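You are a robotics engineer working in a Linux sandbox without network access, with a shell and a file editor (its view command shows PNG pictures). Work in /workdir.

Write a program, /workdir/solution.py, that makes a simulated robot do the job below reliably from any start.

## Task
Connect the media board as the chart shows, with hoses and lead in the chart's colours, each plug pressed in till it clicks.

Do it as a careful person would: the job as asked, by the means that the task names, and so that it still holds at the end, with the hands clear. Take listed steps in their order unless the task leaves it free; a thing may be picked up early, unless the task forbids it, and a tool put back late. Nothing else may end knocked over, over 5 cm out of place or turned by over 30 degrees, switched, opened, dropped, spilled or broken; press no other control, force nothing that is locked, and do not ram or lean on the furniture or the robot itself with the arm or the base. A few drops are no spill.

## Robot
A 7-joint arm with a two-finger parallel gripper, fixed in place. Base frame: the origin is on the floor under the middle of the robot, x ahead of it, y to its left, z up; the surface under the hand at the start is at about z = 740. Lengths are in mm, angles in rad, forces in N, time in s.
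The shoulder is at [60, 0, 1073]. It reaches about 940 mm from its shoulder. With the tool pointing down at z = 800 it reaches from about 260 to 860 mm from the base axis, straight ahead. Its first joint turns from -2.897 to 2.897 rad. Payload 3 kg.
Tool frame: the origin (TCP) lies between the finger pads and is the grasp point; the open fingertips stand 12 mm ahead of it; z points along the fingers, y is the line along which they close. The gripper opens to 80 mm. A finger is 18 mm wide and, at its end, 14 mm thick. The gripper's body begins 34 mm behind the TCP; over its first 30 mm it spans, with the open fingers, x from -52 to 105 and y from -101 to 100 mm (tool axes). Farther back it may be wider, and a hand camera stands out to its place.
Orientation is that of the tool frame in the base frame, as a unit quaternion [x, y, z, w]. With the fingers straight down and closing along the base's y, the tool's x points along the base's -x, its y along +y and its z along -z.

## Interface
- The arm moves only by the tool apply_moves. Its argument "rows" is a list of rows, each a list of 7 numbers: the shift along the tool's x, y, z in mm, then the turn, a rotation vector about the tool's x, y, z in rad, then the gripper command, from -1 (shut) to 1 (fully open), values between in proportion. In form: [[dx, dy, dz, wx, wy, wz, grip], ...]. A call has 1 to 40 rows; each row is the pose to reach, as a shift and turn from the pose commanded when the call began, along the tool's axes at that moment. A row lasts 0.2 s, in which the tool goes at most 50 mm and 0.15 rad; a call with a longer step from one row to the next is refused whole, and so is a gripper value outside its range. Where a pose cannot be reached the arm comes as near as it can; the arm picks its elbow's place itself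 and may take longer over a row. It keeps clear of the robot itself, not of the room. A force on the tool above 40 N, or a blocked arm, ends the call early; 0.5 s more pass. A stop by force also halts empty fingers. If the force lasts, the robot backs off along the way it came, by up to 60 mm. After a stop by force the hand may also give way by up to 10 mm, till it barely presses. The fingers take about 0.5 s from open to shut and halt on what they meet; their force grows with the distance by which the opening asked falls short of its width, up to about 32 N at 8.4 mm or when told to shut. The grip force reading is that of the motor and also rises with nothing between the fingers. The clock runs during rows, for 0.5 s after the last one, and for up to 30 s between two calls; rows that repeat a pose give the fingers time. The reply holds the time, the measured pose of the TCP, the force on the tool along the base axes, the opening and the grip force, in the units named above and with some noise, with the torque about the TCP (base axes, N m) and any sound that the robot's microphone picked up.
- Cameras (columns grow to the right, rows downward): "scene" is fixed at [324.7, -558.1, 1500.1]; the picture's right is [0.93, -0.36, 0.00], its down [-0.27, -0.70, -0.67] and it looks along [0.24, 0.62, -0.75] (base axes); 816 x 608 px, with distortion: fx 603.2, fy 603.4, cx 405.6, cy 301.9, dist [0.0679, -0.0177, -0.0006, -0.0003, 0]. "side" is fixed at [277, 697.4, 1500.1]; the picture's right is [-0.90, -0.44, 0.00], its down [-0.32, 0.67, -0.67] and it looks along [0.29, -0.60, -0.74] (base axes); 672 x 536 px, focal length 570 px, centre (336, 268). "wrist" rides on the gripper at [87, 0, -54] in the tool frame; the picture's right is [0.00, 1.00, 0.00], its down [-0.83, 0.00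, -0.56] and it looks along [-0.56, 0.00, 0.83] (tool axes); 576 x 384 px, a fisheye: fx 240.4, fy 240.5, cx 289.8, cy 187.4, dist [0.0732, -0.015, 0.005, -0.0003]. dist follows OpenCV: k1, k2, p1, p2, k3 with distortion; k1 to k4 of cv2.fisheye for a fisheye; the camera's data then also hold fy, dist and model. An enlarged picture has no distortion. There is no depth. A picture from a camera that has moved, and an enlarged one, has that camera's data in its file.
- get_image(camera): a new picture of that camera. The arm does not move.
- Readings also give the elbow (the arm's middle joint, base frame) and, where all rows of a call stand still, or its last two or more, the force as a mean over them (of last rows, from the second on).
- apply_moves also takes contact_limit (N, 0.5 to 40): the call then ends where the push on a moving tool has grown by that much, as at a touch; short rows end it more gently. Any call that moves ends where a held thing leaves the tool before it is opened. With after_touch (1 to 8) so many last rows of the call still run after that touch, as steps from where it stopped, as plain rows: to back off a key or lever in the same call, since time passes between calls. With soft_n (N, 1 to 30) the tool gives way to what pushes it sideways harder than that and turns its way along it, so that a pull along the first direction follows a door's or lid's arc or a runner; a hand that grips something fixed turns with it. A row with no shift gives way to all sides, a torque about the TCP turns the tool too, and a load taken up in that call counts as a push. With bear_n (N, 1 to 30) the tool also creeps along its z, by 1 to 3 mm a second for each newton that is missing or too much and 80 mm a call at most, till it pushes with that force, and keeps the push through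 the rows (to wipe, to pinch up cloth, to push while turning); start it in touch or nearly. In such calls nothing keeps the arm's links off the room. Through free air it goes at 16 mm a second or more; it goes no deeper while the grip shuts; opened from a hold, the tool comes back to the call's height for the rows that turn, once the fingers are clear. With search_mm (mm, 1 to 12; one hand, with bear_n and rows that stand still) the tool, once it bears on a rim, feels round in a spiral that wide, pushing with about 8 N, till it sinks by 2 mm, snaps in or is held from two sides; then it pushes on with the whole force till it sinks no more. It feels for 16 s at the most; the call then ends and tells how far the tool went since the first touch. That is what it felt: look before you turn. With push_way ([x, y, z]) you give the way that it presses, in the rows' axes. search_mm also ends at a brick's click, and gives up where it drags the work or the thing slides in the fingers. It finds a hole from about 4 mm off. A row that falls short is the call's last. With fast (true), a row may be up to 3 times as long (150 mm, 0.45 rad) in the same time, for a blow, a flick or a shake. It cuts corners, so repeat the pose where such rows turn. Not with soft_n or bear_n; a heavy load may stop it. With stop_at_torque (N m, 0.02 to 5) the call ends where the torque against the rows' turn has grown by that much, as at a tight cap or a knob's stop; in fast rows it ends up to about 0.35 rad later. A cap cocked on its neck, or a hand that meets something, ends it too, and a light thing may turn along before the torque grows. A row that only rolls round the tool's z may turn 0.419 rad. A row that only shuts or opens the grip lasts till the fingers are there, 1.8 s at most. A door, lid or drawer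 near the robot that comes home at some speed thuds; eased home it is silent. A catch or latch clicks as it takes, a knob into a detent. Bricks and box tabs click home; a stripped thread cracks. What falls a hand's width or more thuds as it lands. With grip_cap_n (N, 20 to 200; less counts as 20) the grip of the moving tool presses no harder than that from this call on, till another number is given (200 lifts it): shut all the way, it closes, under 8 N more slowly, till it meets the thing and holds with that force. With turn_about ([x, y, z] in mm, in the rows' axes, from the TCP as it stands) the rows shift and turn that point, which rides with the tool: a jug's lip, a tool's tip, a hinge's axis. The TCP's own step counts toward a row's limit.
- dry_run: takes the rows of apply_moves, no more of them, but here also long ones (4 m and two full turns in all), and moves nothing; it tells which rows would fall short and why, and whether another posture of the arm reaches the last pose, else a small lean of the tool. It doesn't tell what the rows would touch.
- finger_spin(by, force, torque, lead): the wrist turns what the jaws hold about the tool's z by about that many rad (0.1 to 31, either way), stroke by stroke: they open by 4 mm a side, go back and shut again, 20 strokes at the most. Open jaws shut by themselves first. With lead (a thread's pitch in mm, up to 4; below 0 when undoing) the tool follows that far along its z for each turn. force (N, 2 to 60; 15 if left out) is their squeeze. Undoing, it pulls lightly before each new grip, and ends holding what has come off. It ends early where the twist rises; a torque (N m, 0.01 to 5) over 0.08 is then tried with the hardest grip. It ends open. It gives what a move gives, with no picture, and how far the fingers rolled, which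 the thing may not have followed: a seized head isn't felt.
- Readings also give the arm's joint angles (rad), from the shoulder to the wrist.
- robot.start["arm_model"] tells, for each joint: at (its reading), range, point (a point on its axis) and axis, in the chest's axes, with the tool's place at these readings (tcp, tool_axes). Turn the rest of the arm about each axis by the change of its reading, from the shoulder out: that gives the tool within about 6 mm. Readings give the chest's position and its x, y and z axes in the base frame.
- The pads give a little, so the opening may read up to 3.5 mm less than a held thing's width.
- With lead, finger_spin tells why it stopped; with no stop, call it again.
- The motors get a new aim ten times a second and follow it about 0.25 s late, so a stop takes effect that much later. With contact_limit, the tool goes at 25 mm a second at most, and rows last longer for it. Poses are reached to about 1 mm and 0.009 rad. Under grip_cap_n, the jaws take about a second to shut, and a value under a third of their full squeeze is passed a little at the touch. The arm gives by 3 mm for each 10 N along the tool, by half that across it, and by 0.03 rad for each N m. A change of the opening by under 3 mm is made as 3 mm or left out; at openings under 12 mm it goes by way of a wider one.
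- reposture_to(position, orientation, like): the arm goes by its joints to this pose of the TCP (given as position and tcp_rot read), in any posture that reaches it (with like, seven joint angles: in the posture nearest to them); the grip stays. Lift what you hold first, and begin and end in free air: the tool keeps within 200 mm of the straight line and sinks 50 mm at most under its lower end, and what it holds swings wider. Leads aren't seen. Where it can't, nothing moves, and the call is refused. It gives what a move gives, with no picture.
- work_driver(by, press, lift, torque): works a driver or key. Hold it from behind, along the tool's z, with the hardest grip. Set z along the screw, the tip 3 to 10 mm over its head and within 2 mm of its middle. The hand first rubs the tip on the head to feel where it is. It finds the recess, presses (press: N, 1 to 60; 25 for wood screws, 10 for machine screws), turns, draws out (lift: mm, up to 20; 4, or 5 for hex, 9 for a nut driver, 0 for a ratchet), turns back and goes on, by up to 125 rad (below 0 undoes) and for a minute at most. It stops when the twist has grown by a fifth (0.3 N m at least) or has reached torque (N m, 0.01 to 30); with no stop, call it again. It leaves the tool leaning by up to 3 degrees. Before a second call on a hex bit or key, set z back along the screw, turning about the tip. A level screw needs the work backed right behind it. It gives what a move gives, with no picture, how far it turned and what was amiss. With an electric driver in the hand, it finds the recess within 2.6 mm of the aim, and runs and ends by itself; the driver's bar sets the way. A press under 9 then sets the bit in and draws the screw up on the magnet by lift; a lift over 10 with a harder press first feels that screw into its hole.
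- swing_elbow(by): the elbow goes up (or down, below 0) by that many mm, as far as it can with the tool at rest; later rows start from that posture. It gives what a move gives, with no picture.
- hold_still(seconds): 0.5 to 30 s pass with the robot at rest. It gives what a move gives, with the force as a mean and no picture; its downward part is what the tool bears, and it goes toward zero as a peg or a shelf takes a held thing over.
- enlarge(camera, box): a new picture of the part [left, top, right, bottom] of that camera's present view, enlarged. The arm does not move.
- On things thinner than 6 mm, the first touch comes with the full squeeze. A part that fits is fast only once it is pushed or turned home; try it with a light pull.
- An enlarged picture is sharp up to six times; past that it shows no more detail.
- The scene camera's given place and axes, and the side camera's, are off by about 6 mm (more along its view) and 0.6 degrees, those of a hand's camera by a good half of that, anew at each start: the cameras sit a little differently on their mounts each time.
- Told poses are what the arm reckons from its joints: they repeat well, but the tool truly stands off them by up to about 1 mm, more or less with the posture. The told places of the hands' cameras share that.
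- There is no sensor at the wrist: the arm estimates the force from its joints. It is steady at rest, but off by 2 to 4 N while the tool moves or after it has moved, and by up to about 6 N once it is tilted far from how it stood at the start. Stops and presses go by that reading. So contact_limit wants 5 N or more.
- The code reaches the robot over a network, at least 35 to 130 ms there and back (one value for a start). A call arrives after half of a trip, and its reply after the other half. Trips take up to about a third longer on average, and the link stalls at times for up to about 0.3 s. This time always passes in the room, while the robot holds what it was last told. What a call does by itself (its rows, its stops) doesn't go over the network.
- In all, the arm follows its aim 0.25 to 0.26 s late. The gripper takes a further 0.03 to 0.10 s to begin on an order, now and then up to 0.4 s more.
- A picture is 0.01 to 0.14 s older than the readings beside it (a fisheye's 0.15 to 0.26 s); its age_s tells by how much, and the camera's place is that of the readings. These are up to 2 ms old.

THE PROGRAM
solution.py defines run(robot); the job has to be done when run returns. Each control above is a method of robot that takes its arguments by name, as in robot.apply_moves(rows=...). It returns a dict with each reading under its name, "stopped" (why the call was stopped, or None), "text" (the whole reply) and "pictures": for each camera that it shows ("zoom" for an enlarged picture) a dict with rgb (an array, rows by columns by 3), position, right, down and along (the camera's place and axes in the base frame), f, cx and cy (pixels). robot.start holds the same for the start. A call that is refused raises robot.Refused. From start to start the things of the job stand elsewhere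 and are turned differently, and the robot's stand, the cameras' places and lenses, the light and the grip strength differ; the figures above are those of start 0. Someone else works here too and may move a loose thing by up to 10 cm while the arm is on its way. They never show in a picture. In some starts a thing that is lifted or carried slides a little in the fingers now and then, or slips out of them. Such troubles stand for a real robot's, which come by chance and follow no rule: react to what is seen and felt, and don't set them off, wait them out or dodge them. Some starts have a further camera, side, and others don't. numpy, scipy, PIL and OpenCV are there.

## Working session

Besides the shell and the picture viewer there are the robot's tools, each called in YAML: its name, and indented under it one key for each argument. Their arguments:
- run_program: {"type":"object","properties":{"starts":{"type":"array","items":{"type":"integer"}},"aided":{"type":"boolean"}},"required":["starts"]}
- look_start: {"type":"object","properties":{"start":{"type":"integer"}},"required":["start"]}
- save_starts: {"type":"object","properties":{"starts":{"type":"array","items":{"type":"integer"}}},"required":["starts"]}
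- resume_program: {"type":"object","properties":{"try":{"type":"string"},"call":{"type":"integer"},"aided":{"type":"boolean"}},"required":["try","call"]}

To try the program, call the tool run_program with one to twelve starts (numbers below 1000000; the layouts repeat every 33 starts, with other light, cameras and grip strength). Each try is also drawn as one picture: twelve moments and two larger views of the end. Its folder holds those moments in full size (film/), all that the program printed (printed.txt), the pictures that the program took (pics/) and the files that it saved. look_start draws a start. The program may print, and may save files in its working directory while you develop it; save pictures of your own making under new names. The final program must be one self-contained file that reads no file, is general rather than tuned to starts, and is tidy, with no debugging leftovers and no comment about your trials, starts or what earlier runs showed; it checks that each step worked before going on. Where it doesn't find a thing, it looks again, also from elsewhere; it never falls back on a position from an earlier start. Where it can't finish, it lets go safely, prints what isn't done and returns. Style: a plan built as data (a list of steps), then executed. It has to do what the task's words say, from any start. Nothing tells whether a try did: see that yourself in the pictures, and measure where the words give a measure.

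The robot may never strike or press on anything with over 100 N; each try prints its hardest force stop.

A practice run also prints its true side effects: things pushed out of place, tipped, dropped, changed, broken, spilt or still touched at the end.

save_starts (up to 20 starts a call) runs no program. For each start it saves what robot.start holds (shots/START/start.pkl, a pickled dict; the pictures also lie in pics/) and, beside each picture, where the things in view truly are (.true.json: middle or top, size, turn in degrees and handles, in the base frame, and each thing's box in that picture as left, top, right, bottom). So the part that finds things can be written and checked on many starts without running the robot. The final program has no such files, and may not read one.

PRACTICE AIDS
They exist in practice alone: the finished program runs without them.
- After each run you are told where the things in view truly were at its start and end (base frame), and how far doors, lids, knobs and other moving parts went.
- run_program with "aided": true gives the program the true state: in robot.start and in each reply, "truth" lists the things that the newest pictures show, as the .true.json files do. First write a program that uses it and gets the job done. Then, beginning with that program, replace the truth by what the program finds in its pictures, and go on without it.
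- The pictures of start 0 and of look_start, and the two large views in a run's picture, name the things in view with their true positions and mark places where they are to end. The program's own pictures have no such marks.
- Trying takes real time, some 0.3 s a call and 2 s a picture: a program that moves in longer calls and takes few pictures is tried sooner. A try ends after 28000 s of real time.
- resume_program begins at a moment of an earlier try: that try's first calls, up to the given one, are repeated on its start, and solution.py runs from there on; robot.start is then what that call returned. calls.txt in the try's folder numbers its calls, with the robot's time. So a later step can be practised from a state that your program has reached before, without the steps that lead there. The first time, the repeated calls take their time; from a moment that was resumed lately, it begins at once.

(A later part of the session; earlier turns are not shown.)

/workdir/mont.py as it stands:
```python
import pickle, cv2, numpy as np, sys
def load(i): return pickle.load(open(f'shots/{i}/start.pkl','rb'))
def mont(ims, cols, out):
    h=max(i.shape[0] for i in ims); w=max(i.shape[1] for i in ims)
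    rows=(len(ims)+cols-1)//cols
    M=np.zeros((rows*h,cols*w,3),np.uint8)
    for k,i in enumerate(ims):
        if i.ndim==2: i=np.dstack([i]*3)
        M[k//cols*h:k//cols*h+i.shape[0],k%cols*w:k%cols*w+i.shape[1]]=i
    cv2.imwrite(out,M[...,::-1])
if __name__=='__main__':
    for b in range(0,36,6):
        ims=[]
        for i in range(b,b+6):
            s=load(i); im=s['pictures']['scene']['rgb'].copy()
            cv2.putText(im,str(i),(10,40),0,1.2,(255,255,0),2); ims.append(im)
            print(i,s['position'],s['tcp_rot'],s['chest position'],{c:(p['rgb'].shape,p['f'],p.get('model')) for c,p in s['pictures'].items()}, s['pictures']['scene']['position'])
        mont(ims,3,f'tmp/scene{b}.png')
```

```bash
cd /workdir && cat src/70_job.py dev.py b.sh
```

```text
# ---------------------------------------------------------------- the job

PLAN = [
    Step('blue', 'filter in', 53, tail=153), Step('blue', 'supply cold', -15, mate='filter in'),
    Step('red', 'switch out', 67, tail=148), Step('red', 'supply warm', -5, mate='switch out'),
    Step('black', 'switch sig', 5, tail=178), Step('black', 'supply alarm', -20, mate='switch sig'),
    Step('yellow', 'valve in', 45, tail=130), Step('yellow', 'supply gas', 0, mate='valve in'),
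    Step('blue', 'torch cold', 63, tail=157), Step('blue', 'filter out', 30, mate='torch cold'),
    Step('red', 'switch in', 43, tail=138), Step('yellow', 'torch gas', 58, tail=148),
    Step('red', 'torch warm', 40, mate='switch in'), Step('yellow', 'valve out', 15, mate='torch gas'),
]
# The places at which a plug's tip feels for the bore: distance and direction from the aim.
FEELS = [(0, 0)] + [(2, angle) for angle in range(0, 360, 60)] + [(3.5, angle) for angle in range(0, 360, 45)]
# The pushes that press a plug home: how far the yielding arm aims past the rim, and how it tilts the plug.
PRESSES = [(18, 0, 0), (22, 0, 0), (23, -2, 0), (23, 2, 0), (24, 0, 1.5), (24, 0, -1.5), (25, -4, 0), (25, 4, 0),
           (28, 0, 0), (28, -2, 0)]
LOOKING_HEIGHT = 245.0
TRIES, ROUNDS = 5, 3


class Job:
    def __init__(self, robot):
        self.robot = robot
        self.arm = Arm(robot)
        self.board = None
        self.way_back = []
        self.tried = []
        self.drift = np.zeros(3)

    def find_board(self):
        arm = self.arm
        fit, frame = max((spot_board(View(picture)) for picture in self.robot.start['pictures'].values()),
                         key=lambda found: found[0])
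        stations = [(600, 100), (550, 350), (550, -200)]
        if frame:
            stations.insert(0, frame.at[:2] - 110 * unit(frame.at[:2]))
        for x, y in stations:
            arm.move(upright([x, y, BENCH_HEIGHT + 350], 0), rest=2)
            fit, frame = spot_board(arm.overview())
            if fit > 0.5 and self.measure_board(frame):
                return
        raise Trouble('the board was not found')

    def measure_board(self, frame):
        sightings = []
        for place, heading, lean, target in (((-70, -190, 200), 70, 0, -115), ((-70, -115, 170), 0, 22, -115),
                                             ((-50, -20, 200), -50, 0, -115), ((-50, 20, 200), 60, 0, 115),
                                             ((-130, 115, 190), 0, -12, 115), ((-90, 190, 200), -50, 0, 115)):
            pose = upright(place, heading)
            pose = frame @ Pose(pose.at, turn([0, 1, 0], lean) @ pose.axes)
            if not self.arm.reaches(pose):
                pose = frame @ upright(place, heading)
            self.arm.move(pose, rest=2)
            view = self.arm.look(frame.outer([0, target, SOCKET_TOP]), 115)
            sightings += [(view, socket, view.project(ring)) for socket, ring in name_rings(ring_centres(view, frame), frame)]
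        if len(sightings) < 24:
            return False
        mount, frame, misfit = adjust_board(sightings, frame)
        if misfit > 1.0:
            return False
        self.arm.mount, self.board = mount, Board(frame)
        return True

    def travel(self, goal, **options):
        """Takes the empty hand to a pose. If a joint's stop is in the way, the arm is lifted and unwound first."""
        arm, board = self.arm, self.board
        try:
            arm.move(*route(board, arm.aim, goal), **options)
        except OutOfReach:
            self.note('NOTE untangle', arm.joints)
            arm.move(arm.pose.shifted(UP * shortfall(arm.pose.at[2] - board.frame.at[2], 260)), pressing=True)
            arm.unwind(self.rest_pose())
            arm.move(*route(board, arm.aim, goal), **options)

    def rest_pose(self):
        """The hand upright, high over the open bench."""
        place = self.board.frame.outer([-200, 0, 340])
        return upright(place, azimuth(place))

    def views_of(self, target, radius):
        """Two wrist pictures of a place, from left and right of the line from the robot to it."""
        arm, heading = self.arm, azimuth(target)
        places = [target + turn(UP, heading) @ [-85, aside, 0] for aside in (100, -100)]
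        views = []
        for place in sorted(places, key=lambda place: norm(place - arm.pose.at)):
            place = np.clip(norm(place[:2]), 400, 770) * unit(place[:2])
            station = upright([*place, self.board.frame.at[2] + LOOKING_HEIGHT], heading)
            self.travel(station, gap=80, rest=2)
            if arm.twisted():
                arm.unwind(station)
            views.append(arm.look(target, radius))
        return views

    def sightings(self, step):
        """Looks at one place after another for the step's plug; yields the views and the plugs that may be it."""
        board = self.board
        y = SOCKETS[step.mate or step.socket][1]
        if step.mate:
            likely = [(*board.frame.inner(board.hoses[step.mate][-1])[:2], 85, 65)]
            others = [(x, y + aside, 125, 80) for x in (-170, 50) for aside in (130, -130)]
        else:
            likely = sorted(((-170, middle, 175, 23) for middle in (280, -30, -340)), key=lambda zone: -zone[1] * y)
            others = [(0, middle, 150, 75) for middle in (300, 0, -300)]
        found = False
        for zone in likely + others:
            if found and zone in others:
                return
            x, y, half, top = zone
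            views = self.views_of(board.frame.outer([x, y, top / 3]), min(half + 35, 170))
            plugs = Sight(views, step.colour).plugs(board.frame, (max(x - half, BENCH[0]), y - half, 5), (x + half, y + half, top),
                                                    board.unlikely)
            self.note('plugs', views, plugs, step)
            plugs = [plug for plug in plugs if self.belongs(step, plug)]
            found = found or bool(plugs)
            yield views, plugs

    def belongs(self, step, plug):
        """Whether a plug of the right colour can be the one that the step needs."""
        board = self.board
        if plug.fit < (0.61 if step.colour == 'black' else 0.55):
            return False
        if any(norm(plug.at - board.plug_in(socket).at) < 20 for socket in board.seated):
            return False
        if not step.mate:
            return True
        out = plug.at - board.mouth(step.mate)
        last = sum(other.colour == step.colour and other.socket not in board.seated for other in PLAN) == 1
        return norm(out) < 300 if last else norm(out) < 255 and unit(out) @ plug.axis > 0.1 and plug.axis[2] < -0.25

    def feasible(self, options, ways_of, leeway):
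        """The first of the (grasp, views, clutter) options that the arm can carry out, with its way onward."""
        arm, board = self.arm, self.board
        refused = []
        for grasp, views, clutter in options:
            if len(refused) > 7 or any(grasp.is_like(other) for other in refused):
                continue
            approach = [*route(board, arm.aim, above(grasp.pose, 70))[::2], grasp.pose]
            clear = (way for way in ways_of(grasp, clutter) if all(min(board.clearance(pose, 15)) > 4 for pose in way[1:-1]))
            way = arm.easiest(approach, clear, leeway, 0.2)
            if way:
                return grasp, views, way
            self.note('unreachable', round(grasp.cost), leeway)
            refused.append(grasp)
        return None

    def ranked(self, step, seen, holds):
        """(grasp, views, clutter) options for the plugs seen, best first; what has failed before comes later."""
        options = [(grasp, views, clutter) for plug, views, clutter in seen for grasp in grasps(self.board, step, plug, clutter, holds)]
        for (grasp, _, _), other in itertools.product(options, self.tried):
            if norm(grasp.plug.at - other.plug.at) < 10:
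                grasp.cost += 40 if grasp.is_like(other) else 20
        return sorted(options, key=lambda option: option[0].cost)

    def choose(self, step):
        """Finds the step's plug, and picks a grasp and a way to the socket. A plug that lies too tight is drawn out."""
        board = self.board

        def to_socket(grasp, _):
            for seat in seats(board, step, grasp.held, step.heading):
                yield (second_way if step.mate else first_way)(board, step, grasp, seat) + [seat]

        holds = [hold for hold in FLAT_HOLDS if seats(board, step, fingertip_hold(*hold), step.heading)]
        seen = []
        for views, plugs in self.sightings(step):
            here = [(plug, views, board.clutter(views, plug, step.colour)) for plug in plugs]
            options = self.ranked(step, here, holds)
            self.note('costs', [round(option[0].cost) for option in options[:6]])
            choice = self.feasible([option for option in options if option[0].cost < 50], to_socket, 0.12)
            if choice:
                return choice
            seen += here
        if not seen:
            raise Trouble('its plug was not found')
        options = [option for option in self.ranked(step, seen, holds) if option[0].cost < 115]
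        choice = self.feasible(options, to_socket, 0.03) or self.feasible(options, to_socket, -0.25)
        if choice:
            return choice
        choice = self.feasible(self.ranked(step, seen, STEEP_HOLDS), lambda grasp, clutter: clearing_ways(board, step, grasp, clutter), 0.02)
        if not choice:
            raise Trouble('its plug lies where it cannot be taken')
        grasp, views, way = choice
        self.take(step, grasp, views)
        self.carry(way[:-1])
        self.way_back = way[-2:]
        raise Trouble('its plug had to be drawn clear first')

    def lower(self, pose):
        """Brings the hand down the last bit, stopping at a touch; tells whether it got there."""
        self.arm.move(above(pose, 3), step=6, contact_limit=10, pressing=True)
        self.note('lower', pose)
        self.arm.move(pose, step=1.5, contact_limit=8, pressing=True)
        return norm(self.arm.pose.at - pose.at) < 5

    def take(self, step, grasp, views):
        """Checks from close by that the plug is still there, and grips it."""
        arm, board = self.arm, self.board
        self.travel(above(grasp.pose, 70), gap=OPEN_GAP, rest=2)
        close = arm.look(grasp.plug.at, 55)
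        plug = Sight([*views, close], step.colour).refine(grasp.plug, board.unlikely)
        near = Sight([close], step.colour).score(plug.at[None], plug.axis[None], 1.2)[0]
        self.note('plugs', [*views, close], [plug], step)
        self.note('near', round(near, 2), round(grasp.cost), round(heading_and_lean(grasp.pose)[0]), round(np.degrees(np.arccos(grasp.held.axis[2]))))
        if near < 0.45:
            raise Trouble('its plug is no longer where it was seen')
        self.tried.append(grasp)
        plug = board.settled(plug)
        pose = holding(grasp.held, plug.at, plug.axis, grasp.pose.axes[:, 1])
        arm.move(above(pose, 22))
        if not self.lower(pose):
            self.note('down', pose)
            raise Trouble('the hand met something beside the plug')
        self.note('down', pose)
        arm.move(arm.aim, gap=0)
        if not self.holds():
            raise Trouble('the fingers did not get the plug')
        self.way_back = [above(pose, 1)]

    def holds(self, least=11.5):
        """Whether the fingers are shut on a plug's body, or on anything that is at least so thick."""
        return self.arm.grip == -1 and least < self.arm.gap < 16.5

    def carry(self, way):
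        """Moves the held plug along a way, and keeps the way back."""
        arm = self.arm
        try:
            self.note('carry', way)
            arm.move(*way, step=30, rest=2)
        finally:
            got = np.argmin([norm(pose.at - arm.pose.at) + 2 * angle_between(pose, arm.pose) for pose in way])
            self.way_back = way[got::-1] + self.way_back
            if not self.holds():
                raise Trouble('the plug slipped out of the fingers')

    def plug_in_hand(self, step, held):
        """Measures where the plug sits in the fingers."""
        arm = self.arm
        view = arm.look(arm.pose.outer(held.at + 3 * held.axis), 33)
        view.pose = arm.eye @ arm.mount
        seen = Sight([view], step.colour).held(held)
        self.note('held', view, seen, held, step)
        return Plug(seen.at * [1, 0.7, 1], unit(seen.axis * [1, 0, 1]), seen.fit)

    def enter(self, seat):
        """Sets the held plug's tip into the socket, feeling round if it lands on the rim.

        Gives the pose with the tip level with the rim and over the bore, or None if the bore is not found.
        The bore draws the yielding arm to its middle; that drift is kept, to aim better next time.
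        """
        arm, facing = self.arm, turn(UP, heading_and_lean(seat)[0])
        rim = seat.shifted((TIP_END - BODY_HALF) * UP + facing @ self.drift)
        self.note('bias', rim, facing)
        arm.move(rim.shifted(7 * UP), step=15)
        for reach, angle in FEELS:
            aim = rim.shifted(reach * facing @ toward(angle))
            arm.move(aim.shifted(3.5 * UP), step=5)
            reply = arm.move(aim.shifted(-5.5 * UP), step=3, rest=1, pressing=True)
            self.note('feel', rim, (reach, angle), reply)
            if arm.pose.at[2] < rim.at[2] - 2:
                off = (arm.pose.at - rim.at) * [1, 1, 0]
                self.drift = np.clip(self.drift + 0.5 * off @ facing, -1.5, 1.5)
                return rim.shifted(off)
        return None

    def press(self, rim, socket):
        """Presses the entered plug home, rocking it a little if it sticks; tells whether it clicked."""
        arm = self.arm
        lever = rim.at - self.board.mouth(socket) - 4 * UP
        for depth, pitch, roll in PRESSES:
            rock = turn(rim.axes[:, 1], pitch) @ turn(np.cross(rim.axes[:, 1], UP), roll)
            reply = arm.move(Pose(rim.at - depth * UP + rock @ lever - lever, rock @ rim.axes), step=3, rest=1, pressing=True)
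            self.note('press', rim, (depth, pitch, roll), reply)
            clicked = 'snap' in reply['text']
            if clicked or reply['stopped'] or arm.force[2] > 33 or arm.pose.at[2] > rim.at[2] - 4:
                break
        arm.move(arm.pose, step=4, pressing=True)
        return clicked

    def insert(self, step, held):
        """Presses the held plug, which is over its socket, in till it clicks."""
        arm, board = self.arm, self.board
        heading = azimuth(arm.aim.axes[:, 1] @ board.frame.axes) - 90
        for _ in range(3):
            held = self.plug_in_hand(step, held)
            ways = ([seat.shifted(OVER * UP), seat, seat.shifted(-10 * UP)]
                    for seat in seats(board, step, held, heading, spread=90, leans=(0, 2, 4)))
            way = arm.easiest([], ways, -0.1, 0.04)
            if not way:
                raise Trouble('the plug has turned too far in the fingers')
            over, seat, _ = way
            if angle_between(arm.aim, over) > 20:
                arm.move(arm.aim.shifted(35 * UP), over.shifted(35 * UP), over, step=20)
            self.note('seat', round(azimuth(seat.axes[:, 1]) - 90), np.degrees(seat.axes @ held.axis)[:2], np.array(board.clearance(seat, 22)), round(board.hose_clearance(seat, 22, step.mate), 0), self.drift[:2])
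            rim = self.enter(seat)
            if rim and self.press(rim, step.socket):
                return
            arm.move(over, step=5, rest=2)
            if not self.holds():
                break
        raise Trouble('the plug did not click')

    def connect(self, step):
        """Fetches the step's plug, presses it home and draws the hand back."""
        arm = self.arm
        grasp, views, way = self.choose(step)
        self.take(step, grasp, views)
        self.carry(way[:-1])
        self.insert(step, grasp.held)
        self.way_back = []
        self.board.seat(step)
        arm.move(arm.aim, gap=OPEN_GAP, pressing=True)
        back = arm.aim.shifted(-70 * arm.aim.axes[:, 2])
        arm.move(back, back.shifted(20 * UP - 50 * back.axes[:, 2]))
        self.note('done', step)

    def let_go(self):
        """Puts a held plug back where it came from, or else as low as it can; opens the fingers and lifts them."""
        arm, board = self.arm, self.board
        way, self.way_back = self.way_back, []
        if self.holds(least=2) and len(way) > 1:
            try:
                arm.move(*way[:-1], step=30)
                self.lower(way[-1])
            except Trouble:
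                self.note('NOTE way back failed')
                low = arm.pose
                while min(board.clearance(low.shifted(-10 * UP), OPEN_GAP)) > 8:
                    low = low.shifted(-10 * UP)
                arm.move(low, step=10, contact_limit=10, pressing=True)
        arm.move(arm.pose, gap=max(arm.gap, OPEN_GAP), pressing=True)
        arm.move(above(arm.pose, shortfall(board.height_over(arm.pose.at), 90)), pressing=True)

    def carry_out(self, step):
        """Does a step, trying it anew after trouble."""
        self.tried = []
        for _ in range(TRIES):
            if step.socket in self.board.seated or (step.mate and step.mate not in self.board.seated):
                return
            try:
                self.connect(step)
            except (Trouble, self.robot.Refused) as trouble:
                print(f'{step.socket}: {trouble}.')
                self.note('TROUBLE', step.socket, trouble, self.arm.gap)
                self.let_go()

    def inspect(self):
        """Looks from the front whether each plug that has clicked is still home."""
        board = self.board
        for side in (-1, 1):
            views = []
            for aside in (-1, 0, 1):
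                pose = upright([-130, side * 113 + aside * 60, 175], 0)
                pose = Pose(pose.at, turn(UP, -25 * aside) @ turn([0, 1, 0], -22) @ pose.axes)
                self.travel(board.frame @ pose, gap=80, rest=2)
                views.append(self.arm.look(board.frame.outer([-20, side * 110, SOCKET_TOP]), 115))
            for socket in list(board.seated):
                if SOCKETS[socket][1] * side > 0 and not board.looks_seated(socket, views):
                    print(f'{socket}: the plug is no longer home.')
                    self.note('NOTE not home', socket)
                    board.unseat(socket)

    def remaining_steps(self):
        """The steps still to do. A first plug whose other end is seated is handled as a second one."""
        seated = self.board.seated if self.board else {}
        mates = {step.mate: step.socket for step in PLAN if step.socket in seated}
        return [replace(step, mate=mates.get(step.socket, step.mate)) for step in PLAN if step.socket not in seated]


def run(robot):
    job = Job(robot)
    try:
        job.find_board()
        job.note('board')
        for _ in range(ROUNDS):
            if job.remaining_steps():
                for step in job.remaining_steps():
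                    job.carry_out(step)
                job.inspect()
        job.travel(job.rest_pose())
    except (Trouble, robot.Refused) as trouble:
        print(f'Stopped early: {trouble}.')
    missing = [step.socket for step in job.remaining_steps()]
    print('Not connected: ' + ', '.join(missing) + '.' if missing else 'All plugs have clicked and are home.')


# ---- development hooks
import pickle as _pk, time as _tm
np.set_printoptions(suppress=True,precision=1,linewidth=200)
_N=[0]; _T0=_tm.time()
def _save(v,**kw):
    _pk.dump(dict(lens=v.lens,at=v.pose.at,axes=v.pose.axes,**kw),open('v%03d.pkl'%_N[0],'wb')); v.n=_N[0]; _N[0]+=1; return v
_look=Arm.look; _over=Arm.overview; _read=Arm.read
Arm.look=lambda s,t,r:_save(_look(s,t,r),target=t,radius=r,tcp=s.pose.at,R=s.pose.axes,time=s.time)
Arm.overview=lambda s:_save(_over(s),tcp=s.pose.at,R=s.pose.axes,time=s.time)
def _rd(s,r): s.time=r['time']; s.reply=r; return _read(s,r)
Arm.read=_rd
def u8(a): return np.ascontiguousarray((np.clip(a,0,1)*255).astype(np.uint8))
def crop(v,p,r=42,size=220,lead=False,txt=''):
    ray=unit(p.at-v.pose.at); a=unit(np.cross(v.pose.axes[:,1],ray)); b=np.cross(ray,a); g=np.linspace(-r,r,size)
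    im=u8(v.sample(p.at+g[None,:,None]*a+g[:,None,None]*b))
    s=unit(np.cross(p.axis,ray)); m=np.cross(p.axis,s); t,c,h=LEAD_RADII if lead else HOSE_RADII
    def px(X):
        d=X-v.pose.at; d=d/(d@ray)[:,None]*norm(p.at-v.pose.at); return ((np.c_[d@a,d@b]+r)/(2*r)*(size-1)*16).astype(np.int32)
    for t0,t1,R in [(-36,COLLAR_END,h),(COLLAR_END,-BODY_HALF,c),(-BODY_HALF,BODY_HALF,BODY_RADIUS),(BODY_HALF,TIP_END,t)]:
        for sg in (-1,1): cv2.polylines(im,[px(np.array([p.at+k*p.axis+sg*R*s for k in (t0,t1)]))],False,(0,255,0),1,cv2.LINE_AA,4)
    an=np.linspace(0,6.283,20)[:,None]
    for k,R in [(-BODY_HALF,BODY_RADIUS),(BODY_HALF,BODY_RADIUS),(TIP_END,t-1.6)]: cv2.polylines(im,[px(p.at+k*p.axis+R*(np.cos(an)*s+np.sin(an)*m))],False,(0,255,0),1,cv2.LINE_AA,4)
    cv2.putText(im,txt or '%.2f v%d'%(p.fit,getattr(v,'n',-1)),(2,12),0,.45,(255,0,255),1); return im

_CR=[]
def _extra(r): return [l for l in r['text'].split(chr(10)) if not l.startswith(('time','posit','tcp_rot','contact_f','wrist_t','finger_g','grip_f','joint','elbow','chest','mean f'))]
def _reaches(s,*g):
    s.dry=s.robot.dry_run(rows=s.rows(g))['text']; ok='every row is in reach' in s.dry
    if not ok: _log('      dry',len(g),s.dry[:200])
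    return ok
Arm.reaches=_reaches
Arm.note=lambda s,k,v:_log('      %s %.2f'%(k,v))
BIAS=0
def _sheet():
    n=(len(_CR)+8)//9*9; ims=_CR+[_CR[0]*0]*(n-len(_CR)); cv2.imwrite('crops.png',np.vstack([np.hstack(ims[i:i+9]) for i in range(0,n,9)])[...,::-1])
def _log(*a): print(*a,file=open('log.txt','a'))
SIDE=True; _TR=[0]; MAXTR=4
def _note(job,kind,*a):
    arm=job.arm; B=job.board; t='%5.1f'%arm.time
    if kind=='board':
        _pk.dump((B.frame.at,B.frame.axes,(arm.mount.at,arm.mount.axes)),open('board.pkl','wb')); _log(t,'board',B.frame.at,arm.mount.at)
    elif kind=='plugs':
        V,P,st=a; _log(t,' plugs',st.colour,[v.n for v in V],' | '.join('%.2f %s %d %d'%(p.fit,B.frame.inner(p.at),azimuth(p.axis),np.degrees(np.arcsin(p.axis[2]))) for p in P[:4]))
        if P: _CR.append(crop(V[-1],P[0],size=200,lead=st.colour=='black')); _sheet()
    elif kind=='held':
        v,s,h,st=a; n=np.cross(h.axis,[0,1,0]); d=s.tip-h.tip
        _log(t,' held v%d fit %.2f tip along %.1f n %.1f y %.1f pitch %.1f gap %.1f'%(v.n,s.fit,d@h.axis,d@n,d[1],np.degrees(s.axis@n),arm.gap),arm.joints); _CR.append(crop(v,s,r=30,size=200,lead=st.colour=='black')); _sheet()
    elif kind=='down': _log(t,' down err',arm.pose.at-a[0].at,arm.force,_extra(arm.reply),arm.joints)
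    elif kind=='lower':
        if arm.reply['stopped']: _log(t,' NOTE lower err',arm.pose.at-a[0].at,arm.force,arm.reply['wrist_torque'])
    elif kind=='carry':
        part=DROPS.pop(len(B.seated),None)
        if part:
            way=a[0]; k=max(1,int(part*len(way))); arm.move(*way[:k],step=30); arm.move(arm.aim,gap=30,rest=2,pressing=True); arm.move(arm.aim,gap=0,pressing=True); _log(t,'NOTE test drop',k,len(way),B.frame.inner(arm.pose.at)); raise Trouble('test')
    elif kind=='bias':
        if BIAS: b=BIAS*toward(len(B.seated)*137.5+45); a[0].at=a[0].at+a[1]@(b-job.drift); _log(t,' bias',b)
    elif kind in ('press','feel'): _log(t,' '+kind,*a[1],arm.pose.at-a[0].at,np.degrees(rotvec(a[0].axes.T@arm.pose.axes)),arm.force,arm.gap,_extra(a[2]))
    elif kind=='done':
        _log(t,'DONE',a[0].socket,'wall %d'%(_tm.time()-_T0),'call',_CALLS[0]); _pk.dump(_plain({k:v for k,v in vars(B).items() if k not in ('solid',)}),open('state%02d.pkl'%len(B.seated),'wb'))
        if SIDE and 'side' in job.robot.start['pictures']:
            v=View(job.robot.start['pictures']['side']); c=v.project(B.frame.outer([-60,SOCKETS[a[0].socket][1]*.8,70])); h=260*v.lens['f']/norm(B.frame.at-v.pose.at); H,W=v.rgb.shape[:2]
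            p=job.robot.enlarge(camera='side',box=[int(max(0,c[0]-h)),int(max(0,c[1]-h*.75)),int(min(W,c[0]+h)),int(min(H,c[1]+h*.75))])['pictures']['zoom']; cv2.imwrite('s%02d.png'%len(B.seated),p['rgb'][...,::-1])
    else:
        _log(t,kind,*a)
        if kind=='TROUBLE':
            _TR[0]+=1; cv2.imwrite('t%02d.png'%_TR[0],job.robot.get_image(camera='side' if 'side' in job.robot.start['pictures'] else 'scene')['pictures'].popitem()[1]['rgb'][...,::-1])
            if _TR[0]>=MAXTR: raise RuntimeError('enough')
Job.note=_note


def _plain(o):
    if isinstance(o,Pose): return ('Pose',o.at,o.axes)
    if isinstance(o,Plug): return ('Plug',o.at,o.axis,o.fit)
    if isinstance(o,dict): return {k:_plain(v) for k,v in o.items()}
    if isinstance(o,list): return [_plain(v) for v in o]
    return o
def _rich(o):
    if isinstance(o,tuple) and o and isinstance(o[0],str) and o[0] in ('Pose','Plug'): return {'Pose':Pose,'Plug':Plug}[o[0]](*o[1:])
    if isinstance(o,dict): return {k:_rich(v) for k,v in o.items()}
    if isinstance(o,list): return [_rich(v) for v in o]
    return o
_CALLS=[0]
class _Proxy:
    def __init__(s,r): s.r=r; s.start=dict(r.start); s.Refused=r.Refused
    def __getattr__(s,n):
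        def f(**k):
            o=getattr(s.r,n)(**k); _CALLS[0]+=1
            if o.get('stopped') or 'thud' in o['text'] or 'out of reach' in o['text']: _log('   !!',o.get('time'),n,o.get('stopped'),_extra(o))
            return o
        return f
def _restore(job):
    run,k=RESUME[:2]; a=job.arm; st=job.robot.st
    a.eye=Pose(np.array(st['position'],float),Rotation.from_quat(st['tcp_rot']).as_matrix()).inverse()@a.wrist.told
    at,R,(ma,mR)=_pk.load(open('/workdir/runs/%s/board.pkl'%run,'rb'))
    job.board=Board(Pose(at,R)); a.mount=Pose(ma,mR); a.grip=a.gap/40-1
    if k: vars(job.board).update(_rich(_pk.load(open('/workdir/runs/%s/state%02d.pkl'%(run,k),'rb'))))
_run=run; RESUME=None; UPTO=14; DROPS={}
def run(robot):
    import traceback
    robot=_Proxy(robot); del PLAN[UPTO:]
    try:
        if RESUME:
            st=robot.__dict__['st']=_pk.load(open('/workdir/runs/%s/start.pkl'%RESUME[0],'rb')); robot.start['pictures']=st['pictures']; robot.start['arm_model']=st['arm_model']; _pk.dump(st,open('start.pkl','wb'))
            Job.find_board=_restore; _CALLS[0]=RESUME[2]
        else: _pk.dump(robot.start,open('start.pkl','wb'))
        _run(robot)
    except Exception: _log(traceback.format_exc()[-700:])
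#!/bin/sh
cd /workdir; cat src/*.py dev.py > solution.py; for l in "$@"; do echo "$l" >> solution.py; done; python3 -m py_compile solution.py
```

```bash
cd /workdir && cat src/40_board.py src/50_plugs.py; cat sm.py fl.py ed.py lib.py m.py t20.py
```

```text
# ---------------------------------------------------------------- finding the board

def socket_points():
    return np.array([(x, y, SOCKET_TOP) for x, y in SOCKETS.values()])


def spot_board(view):
    """The board's rough frame, from its orange block and blue plate, and how well these fit (0..1)."""
    plan = grid(np.arange(200, 1100, 4), np.arange(-800, 800, 4), [BENCH_HEIGHT + BLOCK_TOP - 8])[:, :, 0]
    orange, blue = likeness(view.rgb, 'orange'), likeness(view.rgb, 'blue')
    mask = ((view.sample(plan, orange) > 0.5) & view.shows(plan)).astype(np.uint8)
    _, _, stats, middles = cv2.connectedComponentsWithStats(cv2.morphologyEx(mask, cv2.MORPH_OPEN, np.ones((4, 4))))
    across = np.linspace(-68, 68, 7)
    patches = [(orange, grid(across, np.linspace(-245, -164, 5), [BLOCK_TOP])),
               (blue, grid(across * 1.1, [-140, -120, -100, 100, 120, 140], [PLATE_TOP])),
               (1 - np.maximum(orange, blue), grid(across, np.linspace(164, 245, 5), [BLOCK_TOP])),
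               (1 - np.maximum(orange, blue), grid([-90], np.linspace(-250, 250, 15), [0]))]

    def fits(guesses):
        spins = Rotation.from_euler('z', guesses[:, 2], degrees=True).as_matrix()
        origins = np.column_stack([guesses[:, :2], np.full(len(guesses), BENCH_HEIGHT)])
        total = 1.0
        for image, patch in patches:
            points = patch.reshape(-1, 3) @ spins.transpose(0, 2, 1) + origins[:, None]
            total = total * (view.sample(points, image) * view.shows(points)).mean(1)
        return total

    best, frame = 0.0, None
    for area, (column, row) in zip(stats[1:, 4], middles[1:]):
        if not 250 < area < 2000:
            continue
        block = plan[int(row), int(column)]
        guesses = np.array([[*(block + 205 * toward(yaw + 90))[:2], yaw] for yaw in range(-180, 180, 3)])
        for step in (8, 3):
            steps = np.arange(-3, 4) * step
            guesses = guesses[fits(guesses).argmax()] + grid(steps, steps, steps / 5).reshape(-1, 3)
        scores = fits(guesses)
        if scores.max() > best:
            x, y, yaw = guesses[scores >= 0.98 * scores.max()].mean(0)
            best, frame = scores.max(), Pose(np.array([x, y, BENCH_HEIGHT]), turn(UP, yaw))
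    return best, frame


def ring_centres(view, frame):
    """Points at the height of the sockets' mouths where the view shows a bore inside a rim."""
    cell = 0.33
    plan = frame.outer(grid(np.arange(-105, 105, cell), np.arange(-230, 230, cell), [SOCKET_TOP])[:, :, 0])
    grey = cv2.GaussianBlur(view.sample(plan).mean(2), (0, 0), 0.8)
    slope = cv2.Sobel(grey, cv2.CV_32F, 0, 1) + 1j * cv2.Sobel(grey, cv2.CV_32F, 1, 0)
    edges = slope ** 2 / (np.abs(slope) ** 2 + 0.1 ** 2)
    span = np.arange(-31, 32) * cell
    offset = span[:, None] + 1j * span[None] + 1e-9

    def circle(radius):
        weight = np.exp(-0.5 * ((np.abs(offset) - radius) / 0.35) ** 2)
        kernel = weight / weight.sum() * (offset / np.abs(offset)) ** 2
        return (cv2.filter2D(edges.real.astype(np.float32), -1, kernel.real)
                + cv2.filter2D(edges.imag.astype(np.float32), -1, kernel.imag))

    score = (circle(8.7) + np.maximum(circle(4.3), circle(3.3))) * view.shows(plan, 20)
    return plan[(score > 0.7) & (score >= cv2.dilate(score, np.ones((41, 41))))]


def name_rings(rings, frame):
    """Matches ring centres to the pattern of the sockets: a list of (socket number, centre)."""
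    best = []
    seen = frame.inner(rings)
    for yaw, scale in itertools.product(np.arange(-6, 6.1, 1), np.arange(0.88, 1.125, 0.015)):
        offsets = seen[None] - (socket_points() @ turn(UP, yaw).T * [scale, scale, 1])[:, None]
        for shift in offsets[norm(offsets) < 45]:
            pairs = np.argwhere(norm(offsets - shift) < 3.0)
            if len(pairs) > max(len(best), 3):
                best = pairs
    return [(socket, rings[ring]) for socket, ring in best]


def adjust_board(sightings, frame):
    """Fits the wrist camera's mount and the board's frame to (view, socket number, pixel) sightings."""
    def unpack(x):
        return Pose(x[:3], Rotation.from_rotvec(x[3:6], degrees=True).as_matrix()), frame @ Pose(x[6:9], turn(UP, x[9]))

    def misfits(x):
        mount, board = unpack(x)
        sockets = board.outer(socket_points())
        for view, _, _ in sightings:
            view.pose = view.told @ mount
        pixels = [view.project(sockets[socket]) - pixel for view, socket, pixel in sightings]
        return np.concatenate([*pixels, x[:3] / 6, x[3:6] / 0.7, np.full(4, x[8] / 0.7)])

    fit = least_squares(misfits, np.zeros(10), loss='soft_l1')
    return *unpack(fit.x), np.median(np.abs(fit.fun[:2 * len(sightings)]))


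# ---------------------------------------------------------------- finding plugs and hoses

# A plug along its axis, from the middle of its body: collar end, body, tip end.
COLLAR_END, BODY_HALF, TIP_END = -22.0, 12.0, 25.3
BODY_RADIUS = 7.55
HOSE_LENGTH = 256.0
HOSE_RADII, LEAD_RADII = (3.9, 4.5, 3.0), (2.9, 4.0, 2.2)


@dataclass
class Plug:
    """The middle of a plug's body, its axis toward the tip, and how well it fits the pictures (0..1)."""
    at: np.ndarray
    axis: np.ndarray
    fit: float = 1.0

    @property
    def tip(self):
        return self.at + TIP_END * self.axis

    @property
    def collar(self):
        return self.at + COLLAR_END * self.axis


def directions(count):
    """Unit vectors spread evenly over the sphere."""
    z = 1 - (2 * np.arange(count) + 1) / count
    angle = np.arange(count) * np.pi * (3 - np.sqrt(5))
    return np.column_stack([np.sqrt(1 - z * z) * np.cos(angle), np.sqrt(1 - z * z) * np.sin(angle), z])


def contrast(one, other, half):
    """The difference of two samples' colours, from 0 to 1; it is 0.5 where they are half apart."""
    apart = norm(one[..., :3] - other[..., :3])
    return apart / (apart + half)


def climb(merit, plug, slacks, last_slack):
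    """The plug of the highest merit(at, axis, slack) near this one, by a random search that narrows down."""
    random = np.random.default_rng(0)
    mean, cover = np.concatenate([plug.at, 18 * plug.axis]), (1.25 * slacks[0]) ** 2 * np.eye(6)
    for slack in slacks:
        tries = random.multivariate_normal(mean, cover, 160)
        tries[:, 3:] = 18 * unit(tries[:, 3:])
        best = tries[np.argsort(-merit(tries[:, :3], tries[:, 3:] / 18, slack))[:16]]
        cover = 0.3 * cover + 0.7 * (best - mean).T @ (best - mean) / len(best)
        mean = best.mean(0)
    at, axis = mean[None, :3], unit(mean[None, 3:])
    return Plug(at[0], axis[0], float(merit(at, axis, last_slack)[0]))


class Sight:
    """What some views tell about the plugs and hoses of one colour."""
    BODY, TIP, COLLAR, HOSE = range(4)

    def __init__(self, views, colour):
        self.views = views
        lead = colour == 'black'
        self.radii = tip, collar, hose = LEAD_RADII if lead else HOSE_RADII
        colours = (colour, 'steel', colour, colour) if lead else (colour, 'brass', 'steel', colour)
        self.layers = []
        for view in views:
            rgb = cv2.GaussianBlur(view.balanced(), (0, 0), 0.6)
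            looks = {name: likeness(rgb, name) for name in set(colours)}
            self.layers.append(np.dstack([np.sqrt(rgb + 0.02), *(looks[name] for name in colours)]).astype(np.float32))
        # Points of the outline: part, place along and across the axis, radius of the rim they lie on, outward normal.
        half = ([(self.BODY, along, BODY_RADIUS, 0, 0, 1) for along in (-9, -3, 3, 9)]
                + [(self.BODY, end * BODY_HALF, 6, 4.8, end, 0) for end in (-1, 1)]
                + [(self.TIP, along, tip, 0, 0, 1) for along in (17, 21.5)]
                + [(self.TIP, TIP_END, 0.8, tip - 1.6, 1, 0)]
                + [(self.COLLAR, -19.5, collar, 0, 0, 1)]
                + [(self.HOSE, along, hose, 0, 0, 1) for along in (-27, -33)])
        outline = np.array(half, float)
        self.outline = np.vstack([outline, outline * [1, 1, -1, 1, 1, -1]])

    def score(self, at, axis, slack, near=None):
        """How well plugs with these middles and axes fit the views, with outlines allowed to be slack mm off."""
        part, along, across, rim, out_along, out_across = self.outline.T
        part = part.astype(int)
        share = (part[:, None] == np.arange(4)) / np.maximum(np.bincount(part, minlength=4), 1)
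        total, weights = np.full(len(at), 0.1), 0.2
        for view, layers in zip(self.views, self.layers):
            seen = view.shows(at if near is None else near, 12)
            if not seen.any():
                continue
            ray = unit(at - view.pose.at)[:, None]
            away = np.sum(axis[:, None] * ray, -1)
            side = unit(np.cross(axis[:, None], ray))
            ahead = np.cross(ray, side)
            edge = (at[:, None] + along[:, None] * axis[:, None] + across[:, None] * side
                    + (out_along * rim * np.abs(away))[..., None] * ahead)
            out = out_along[:, None] * ahead + out_across[:, None] * side
            sharp = contrast(view.sample(edge - slack * out, layers), view.sample(edge + slack * out, layers), 0.12)
            core = view.sample(edge - 2 * out, layers)[:, np.arange(len(part)), 3 + part]
            beyond = (np.abs(along) - BODY_HALF) * np.sqrt(1.0001 - away ** 2) - 6 * away * np.sign(along)
            hidden = np.maximum(ramp(beyond, 1, -1) * (part != self.BODY), ~view.shows(edge))
            sharp, core = sharp + hidden * (0.35 - sharp), core + hidden * (0.55 - core)
            fit = np.prod(((0.1 + sharp @ share) * (0.15 + 0.85 * core @ share)) ** [0.45, 0.25, 0.15, 0.15], axis=1)
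            total, weights = total + seen * np.sqrt(fit), weights + seen
        return (total / weights) ** 2

    def refine(self, plug, penalty):
        """The best fitting plug near this one; penalty(at, axis) is taken off the fit."""
        def merit(at, axis, slack):
            return self.score(at, axis, slack, plug.at) - penalty(at, axis)
        return climb(merit, plug, np.geomspace(2.0, 0.5, 12), 1.2)

    def held(self, expected):
        """The plug between the fingers; the one view and the plugs are in the tool frame."""
        view, layers = self.views[0], self.layers[0]
        tip, collar, _ = self.radii
        # Edges clear of the fingers: part, place along, across and toward the camera, outward normal, weight.
        half = np.array([(self.TIP, along, tip, 0, 0, 1, 1) for along in (14, 16, 18, 20, 22)]
                        + [(self.BODY, along, BODY_RADIUS, 0.5, 0, 1, 0.7) for along in (6, 8, 10)]
                        + [(self.COLLAR, along, collar, 0, 0, 1, 0.7) for along in (-15, -17, -19)]
                        + [(self.TIP, TIP_END, 1, 1, 1, 0, 3), (self.BODY, BODY_HALF, 5.5, 4, 1, 0, 1.5),
                           (self.BODY, BODY_HALF, 1.5, 6, 1, 0, 1.5), (self.BODY, -BODY_HALF, 2, 6.7, -1, 0, 3)])
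        part, along, across, near, out_along, out_across, weight = np.vstack([half, half * [1, 1, -1, 1, 1, -1, 1]]).T

        def merit(at, axis, slack):
            front = unit(np.cross([0, 1, 0], axis))
            axes = np.stack([axis, np.cross(axis, front), front], 1)
            edge = at[:, None] + np.column_stack([along, across, near]) @ axes
            out = np.column_stack([out_along, out_across, 0 * near]) @ axes
            sharp = sum(contrast(view.sample(edge - reach * out, layers), view.sample(edge + reach * out, layers), 0.15)
                        for reach in (slack, slack / 2)) / 2
            core = view.sample(edge - 1.5 * out, layers)[:, np.arange(len(part)), 3 + part.astype(int)]
            return ((sharp * (0.6 + 0.4 * core)) @ weight / weight.sum()
                    - 0.05 * np.maximum(0, np.abs(at[:, 1]) - 1) - 0.5 * np.maximum(0, np.abs(axis[:, 1]) - 0.03)
                    - 0.001 * norm(at - expected.at) - 0.03 * norm(axis - expected.axis))

        shifts = grid(np.arange(-9, 10), [0], np.arange(-9, 10), np.arange(-42, 43, 6)).reshape(-1, 4)
        at = expected.at + shifts[:, :3]
        axis = Rotation.from_euler('y', shifts[:, 3], degrees=True).apply(expected.axis)
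        best = merit(at, axis, 1.2).argmax()
        return max((climb(merit, start, np.geomspace(1.0, 0.16, 16), 0.3) for start in (expected, Plug(at[best], axis[best]))),
                   key=lambda plug: plug.fit)

    def volume(self, points):
        """For a 3D array of points: how much each looks like each part, and like the inside of a body."""
        flat = points.reshape(len(points), -1, 3)
        parts, solid, count = 0.0, 1.0, 1e-3
        for view, layers in zip(self.views, self.layers):
            seen = view.shows(flat)
            if seen.any():
                size = max(1, int(6 * view.lens['f'] / np.median(view.pose.inner(flat[seen])[:, 2])))
                body = cv2.blur(layers[..., 3], (size, size))
                thick = cv2.erode(body, cv2.getStructuringElement(cv2.MORPH_ELLIPSE, (size, size)))
                values = view.sample(flat, np.dstack([layers[..., 3:], thick]))
                parts, count = parts + values[..., :4] * seen[..., None], count + seen
                solid = solid * np.where(seen, 0.1 + 0.9 * values[..., 4], 1.0)
        if np.isscalar(count):
            raise Trouble('the place is in none of the pictures')
        return (parts / count[..., None]).reshape(-1, 4), (solid ** (1 / np.maximum(count, 1)) * (count > 0.5)).ravel()

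    def plugs(self, frame, low, high, penalty, most=8):
        """The plugs with their middles in a box of the frame, best first."""
        cell, border = 3.0, 33.0
        points = grid(*(np.arange(a - border, b + border + cell, cell) for a, b in zip(low, high)))
        parts, solid = self.volume(frame.outer(points))
        strides = np.array([points.shape[1] * points.shape[2], points.shape[2], 1])
        points = points.reshape(-1, 3)
        seeds = np.flatnonzero((solid > 0.6) & np.all((points >= low) & (points <= high), axis=1))
        if not len(seeds):
            return []
        axes = directions(300)
        rough = np.ones((len(seeds), len(axes)), np.float32)
        for part, along in ((self.BODY, -8), (self.BODY, 8), (self.TIP, 20), (self.COLLAR, -18), (self.HOSE, -29)):
            rough *= 0.1 + parts[:, part][seeds[:, None] + np.rint(axes * along / cell).astype(int) @ strides]
        picked = np.flatnonzero(rough > 0.25)
        if not len(picked):
            return []
        seed, way = np.unravel_index(picked[np.argsort(-rough.ravel()[picked])[:20000]], rough.shape)
        at, axis = frame.outer(points[seeds[seed]]), axes[way] @ frame.axes.T
        scores = self.score(at, axis, 2.5) - penalty(at, axis)
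        found = []
        while len(found) < most and scores.max() > 0.3:
            best = scores.argmax()
            found.append(self.refine(Plug(at[best], axis[best]), penalty))
            scores[(norm(at - at[best]) < 14) & (axis @ axis[best] > 0)] = 0
        found.sort(key=lambda plug: -plug.fit)
        return [plug for n, plug in enumerate(found) if all(norm(plug.at - other.at) > 12 for other in found[:n])]
import sys,glob,re
for d in sorted(sum((glob.glob('/workdir/runs/%s*'%a) for a in sys.argv[1:]),[])):
    try: L=open(d+'/log.txt').read().split('\n')
    except Exception: print(d,'no log'); continue
    done=[l for l in L if 'DONE' in l]; print('==',d.split('/')[-1],L[0][:40],'done',len(done),done[-1] if done else '')
    n=0; ck=[]; un=0; bang=0
    for l in L:
        if 'DONE' in l: n+=1; bang=0
        m=re.search(r'held v\d+ fit (\S+) tip along (\S+) n (\S+) y (\S+) pitch (\S+)',l); k=re.search(r'near (\S+) (\S+)',l)
        if ' check ' in l: ck.append('/'.join(l.split()[-2:])); continue
        if 'unreachable' in l: un+=1; continue
        if un>2: print('  [%d] unreachable x%d'%(n,un))
        un=0
        if l.startswith('    ') and '!!' not in l: continue
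        if '!!' in l:
            bang+=1
            if bang>3: continue
        if ('TROUBLE' in l or '!!' in l or 'Error' in l or re.search('press (2[5-9])|feel 2 (0|180)|feel 3.5 0',l) or 'NOTE' in l or (m and (float(m[1])<.55 or abs(float(m[2]))>3 or abs(float(m[3]))>5 or abs(float(m[5]))>9)) or (k and (float(k[1])<.55 or float(k[2])>45))): print('  [%d]'%n,l[:170])

import sys,re
for run in sys.argv[1:]:
    print('==',run); acc=''
    for l in open(f'/workdir/runs/{run}/log.txt'):
        l=l.rstrip()
        m=re.search(r' (feel|press) (.*?) \[(.*?)\] \[.*?\] \[(.*?)\]',l)
        if m: acc+=' %s(%s)z%s%s'%(m[1][0],m[2],m[3].split()[2],'!' if 'snap' in l else ''); continue
        if l.startswith('      leeway'): acc+=' L'+l.split()[1]; continue
        if acc: print('     ',acc[:260]); acc=''
        if re.search(r'plugs \w+ \[\d+, \d+, \d+\]| check | costs \[\]|^  *File|^$',l): continue
        if ' plugs ' in l: l=' | '.join(x for i,x in enumerate(l.split(' | ')) if i==0 or float(x[:4])>.5)
        print(re.sub(r'(?<=\S)  +',' ',l)[:170])
def sub(p,a,b):
    s=open(p).read(); assert s.count(a)==1,(p,a,s.count(a)); open(p,'w').write(s.replace(a,b))
def between(p,a,b,new):
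    s=open(p).read(); i=s.index(a); j=s.index(b,i) if b else len(s); open(p,'w').write(s[:i]+new+s[j:])
import glob,pickle,time,sys,json
exec(compile(''.join(open(f).read() for f in sorted(glob.glob('/workdir/src/*.py'))),'all','exec'))
from mont import mont,load
np.set_printoptions(suppress=True,precision=2,linewidth=160)
def u8(a): return np.ascontiguousarray((np.clip(a,0,1)*255).astype(np.uint8))
def lv(run,n):
    d=pickle.load(open(f'/workdir/runs/{run}/v{n:03d}.pkl','rb')); v=View(d['lens']); v.pose=Pose(d['at'],d['axes']); v.d=d; v.n=n; return v
def lb(run):
    a,R,s=pickle.load(open(f'/workdir/runs/{run}/board.pkl','rb')); return Pose(a,R)
def crop(v,p,r=42,size=220,lead=False,txt=''):
    ray=unit(p.at-v.pose.at); a=unit(np.cross(v.pose.axes[:,1],ray)); b=np.cross(ray,a); g=np.linspace(-r,r,size)
    im=u8(v.sample(p.at+g[None,:,None]*a+g[:,None,None]*b))
    s=unit(np.cross(p.axis,ray)); m=np.cross(p.axis,s); t,c,h=LEAD_RADII if lead else HOSE_RADII
    def px(X):
        d=X-v.pose.at; d=d/(d@ray)[:,None]*norm(p.at-v.pose.at); return ((np.c_[d@a,d@b]+r)/(2*r)*(size-1)*16).astype(np.int32)
    for t0,t1,R in [(-36,COLLAR_END,h),(COLLAR_END,-BODY_HALF,c),(-BODY_HALF,BODY_HALF,BODY_RADIUS),(BODY_HALF,TIP_END,t)]:
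        for sg in (-1,1): cv2.polylines(im,[px(np.array([p.at+k*p.axis+sg*R*s for k in (t0,t1)]))],False,(0,255,0),1,cv2.LINE_AA,4)
    an=np.linspace(0,6.283,20)[:,None]
    for k,R in [(-BODY_HALF,BODY_RADIUS),(BODY_HALF,BODY_RADIUS),(TIP_END,t-1.6)]: cv2.polylines(im,[px(p.at+k*p.axis+R*(np.cos(an)*s+np.sin(an)*m))],False,(0,255,0),1,cv2.LINE_AA,4)
    cv2.putText(im,txt or '%.2f v%d'%(p.fit,getattr(v,'n',-1)),(2,12),0,.45,(255,0,255),1); return im
import sys, cv2
from mont import mont
# m.py out cols scale files...
out,cols,sc=sys.argv[1],int(sys.argv[2]),float(sys.argv[3])
ims=[]
for f in sys.argv[4:]:
    im=cv2.imread(f)[...,::-1]
    if sc>10: s=sc/max(im.shape[:2])
    else: s=sc
    im=cv2.resize(im,None,fx=s,fy=s,interpolation=cv2.INTER_AREA if s<1 else cv2.INTER_CUBIC)
    cv2.putText(im,f.split('/')[-1][:-4],(4,14),0,0.5,(0,255,0),1); ims.append(im)
mont(ims,cols,out)
from t13 import *
import lib
CS=((645,40),(645,140),(645,240),(695,40),(695,140),(695,240),(745,40),(745,190),(795,140))
pre=[]
for c in CS:
    B=Board(Pose(np.array([*c,740.]),np.eye(3))); none=np.zeros((0,3))
    for step in PLAN[:4]: B.seat(step)
    step=PLAN[4]
    for p in (Plug(B.frame.outer([-170,-300,7.5]),toward(-90)),Plug(B.frame.outer([-170,0,7.5]),toward(90))):
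        g=grasps(B,step,p,none)[0]; s,q=q_at(p.at); q1=LK.follow(q,[*route(B,s,above(g.pose,70)),g.pose])[-1]; pre.append((B,g,q1))
def ev(par):
    a,t,sd=par
    def lead_landing(board, step, held, seat, side):
        mouth, final = board.mouth(step.socket), heading_and_lean(seat)[0]
        return [leaning(held, mouth + out * board.toward(step.tail) + height * UP, final + a * part, t * part, final + (a+sd) * part)
            for out, height, part in ((170, 275, 1), (245, 215, 1), (245, 160, 1), (160, 130, 1), (80, 100, 1), (30, 65, 0.6), (8, 42, 0.2))]
    lib.lead_landing=lead_landing
    R=[]
    for B,g,q1 in pre:
        r=[]
        for h in (5,15,27):
            seat=leaning(g.held,B.plug_in(step.socket).at,h); Q=LK.follow(q1,[g.pose,*first_way(B,step,g,seat),seat.shifted(-10*UP)])
            M=np.minimum(Q-LK.low,LK.high-Q).min(0); r.append((min(M.min(),.25),-h,M.argmin()+1))
        m,h,j=max(r); R.append('%3d/%2d/%d'%(100*m,-h,j) if m<.25 else '  + %2d  '%-h)
    return '%2d %2d %3d '%par+' '.join(R)
if __name__=='__main__':
    print(' '*10,*['%-17s'%str(c) for c in CS])
    for r in mp.Pool(2).imap(ev,[(25,35,45),(25,20,45),(45,20,45),(45,10,45),(45,20,0),(65,20,45),(65,20,0),(65,10,85),(25,35,-45),(45,25,-20)]): print(r)
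```

```bash
cd /workdir && ls runs/028_start3 | grep -v '^v' | tr '\n' ' '; python3 m.py /tmp/a.png 3 1500 runs/028_start3/s05.png runs/028_start4/s05.png runs/028_start5/s05.png runs/028_start7/s05.png runs/028_start8/s05.png runs/028_start19/s05.png; grep -h -A1 "DONE switch sig" runs/02[4-8]_start*/log.txt | grep plugs | cut -c1-150
```

```text
board.pkl calls.txt crops.png film film.png log.txt pics printed.txt s01.png s02.png s03.png s04.png s05.png s06.png s07.png s08.png s09.png s10.png s11.png s12.png s13.png solution.py start.pkl state01.pkl state02.pkl state03.pkl state04.pkl state05.pkl state06.pkl state07.pkl state08.pkl state09.pkl state10.pkl state11.pkl state12.pkl state13.pkl t01.png t02.png t03.png t04.png t05.png t06.png t07.png t08.png 314.6  plugs black [38, 39] 0.73 [-134.5  205.5   11. ] 171 -22
228.5  plugs black [32, 33] 0.75 [-172.9  188.6   15.3] 164 -20 | 0.45 [-154.4  189.     8. ] 11 -14
242.8  plugs black [33, 34] 0.75 [-151.3  190.8   11. ] 176 -23
276.7  plugs black [46, 47] 0.75 [-173.1  184.6   14.7] 165 -21
216.3  plugs black [30, 31] 0.77 [-179.3  153.8   15. ] 177 -16
262.2  plugs black [40, 41] 0.75 [-170.4  172.9   14.6] 171 -18 | 0.46 [-152.5  173.5    9.6] 8 -6
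257.6  plugs black [40, 41] 0.71 [-182.8  164.7   15.7] 170 -25
267.2  plugs black [41, 42] 0.73 [-188.3  145.1   13.9] 179 -22
272.8  plugs black [31, 32] 0.75 [-126.8  182.6   14.4] 163 -27 | 0.49 [-111.8  184.3    9. ] 6 -1
308.1  plugs black [32, 33] 0.75 [-190.9  169.8   14.3] 168 -25
236.8  plugs black [31, 32] 0.78 [-173.4  164.7   11.1] 173 -17
237.5  plugs black [29, 30] 0.73 [-127.   146.2    7. ] -175 -12
239.1  plugs black [31, 32] 0.72 [-177.8  172.1   14. ] 177 -12
231.5  plugs black [31, 32] 0.76 [-189.5  149.1   14.4] 179 -16
232.2  plugs black [35, 36] 0.73 [-171.3  156.1   13.6] 175 -22
224.6  plugs black [31, 32] 0.75 [-177.   144.    13.4] 179 -15 | 0.48 [-187.2  142.7   24.3] -178 2
```

View /tmp/a.png

```text
read_image /tmp/a.png failed: ret.returncode=1, ret.stderr=b'convert: the picture is 4500x2392 pixels; each side may be at most 4096\n'
```

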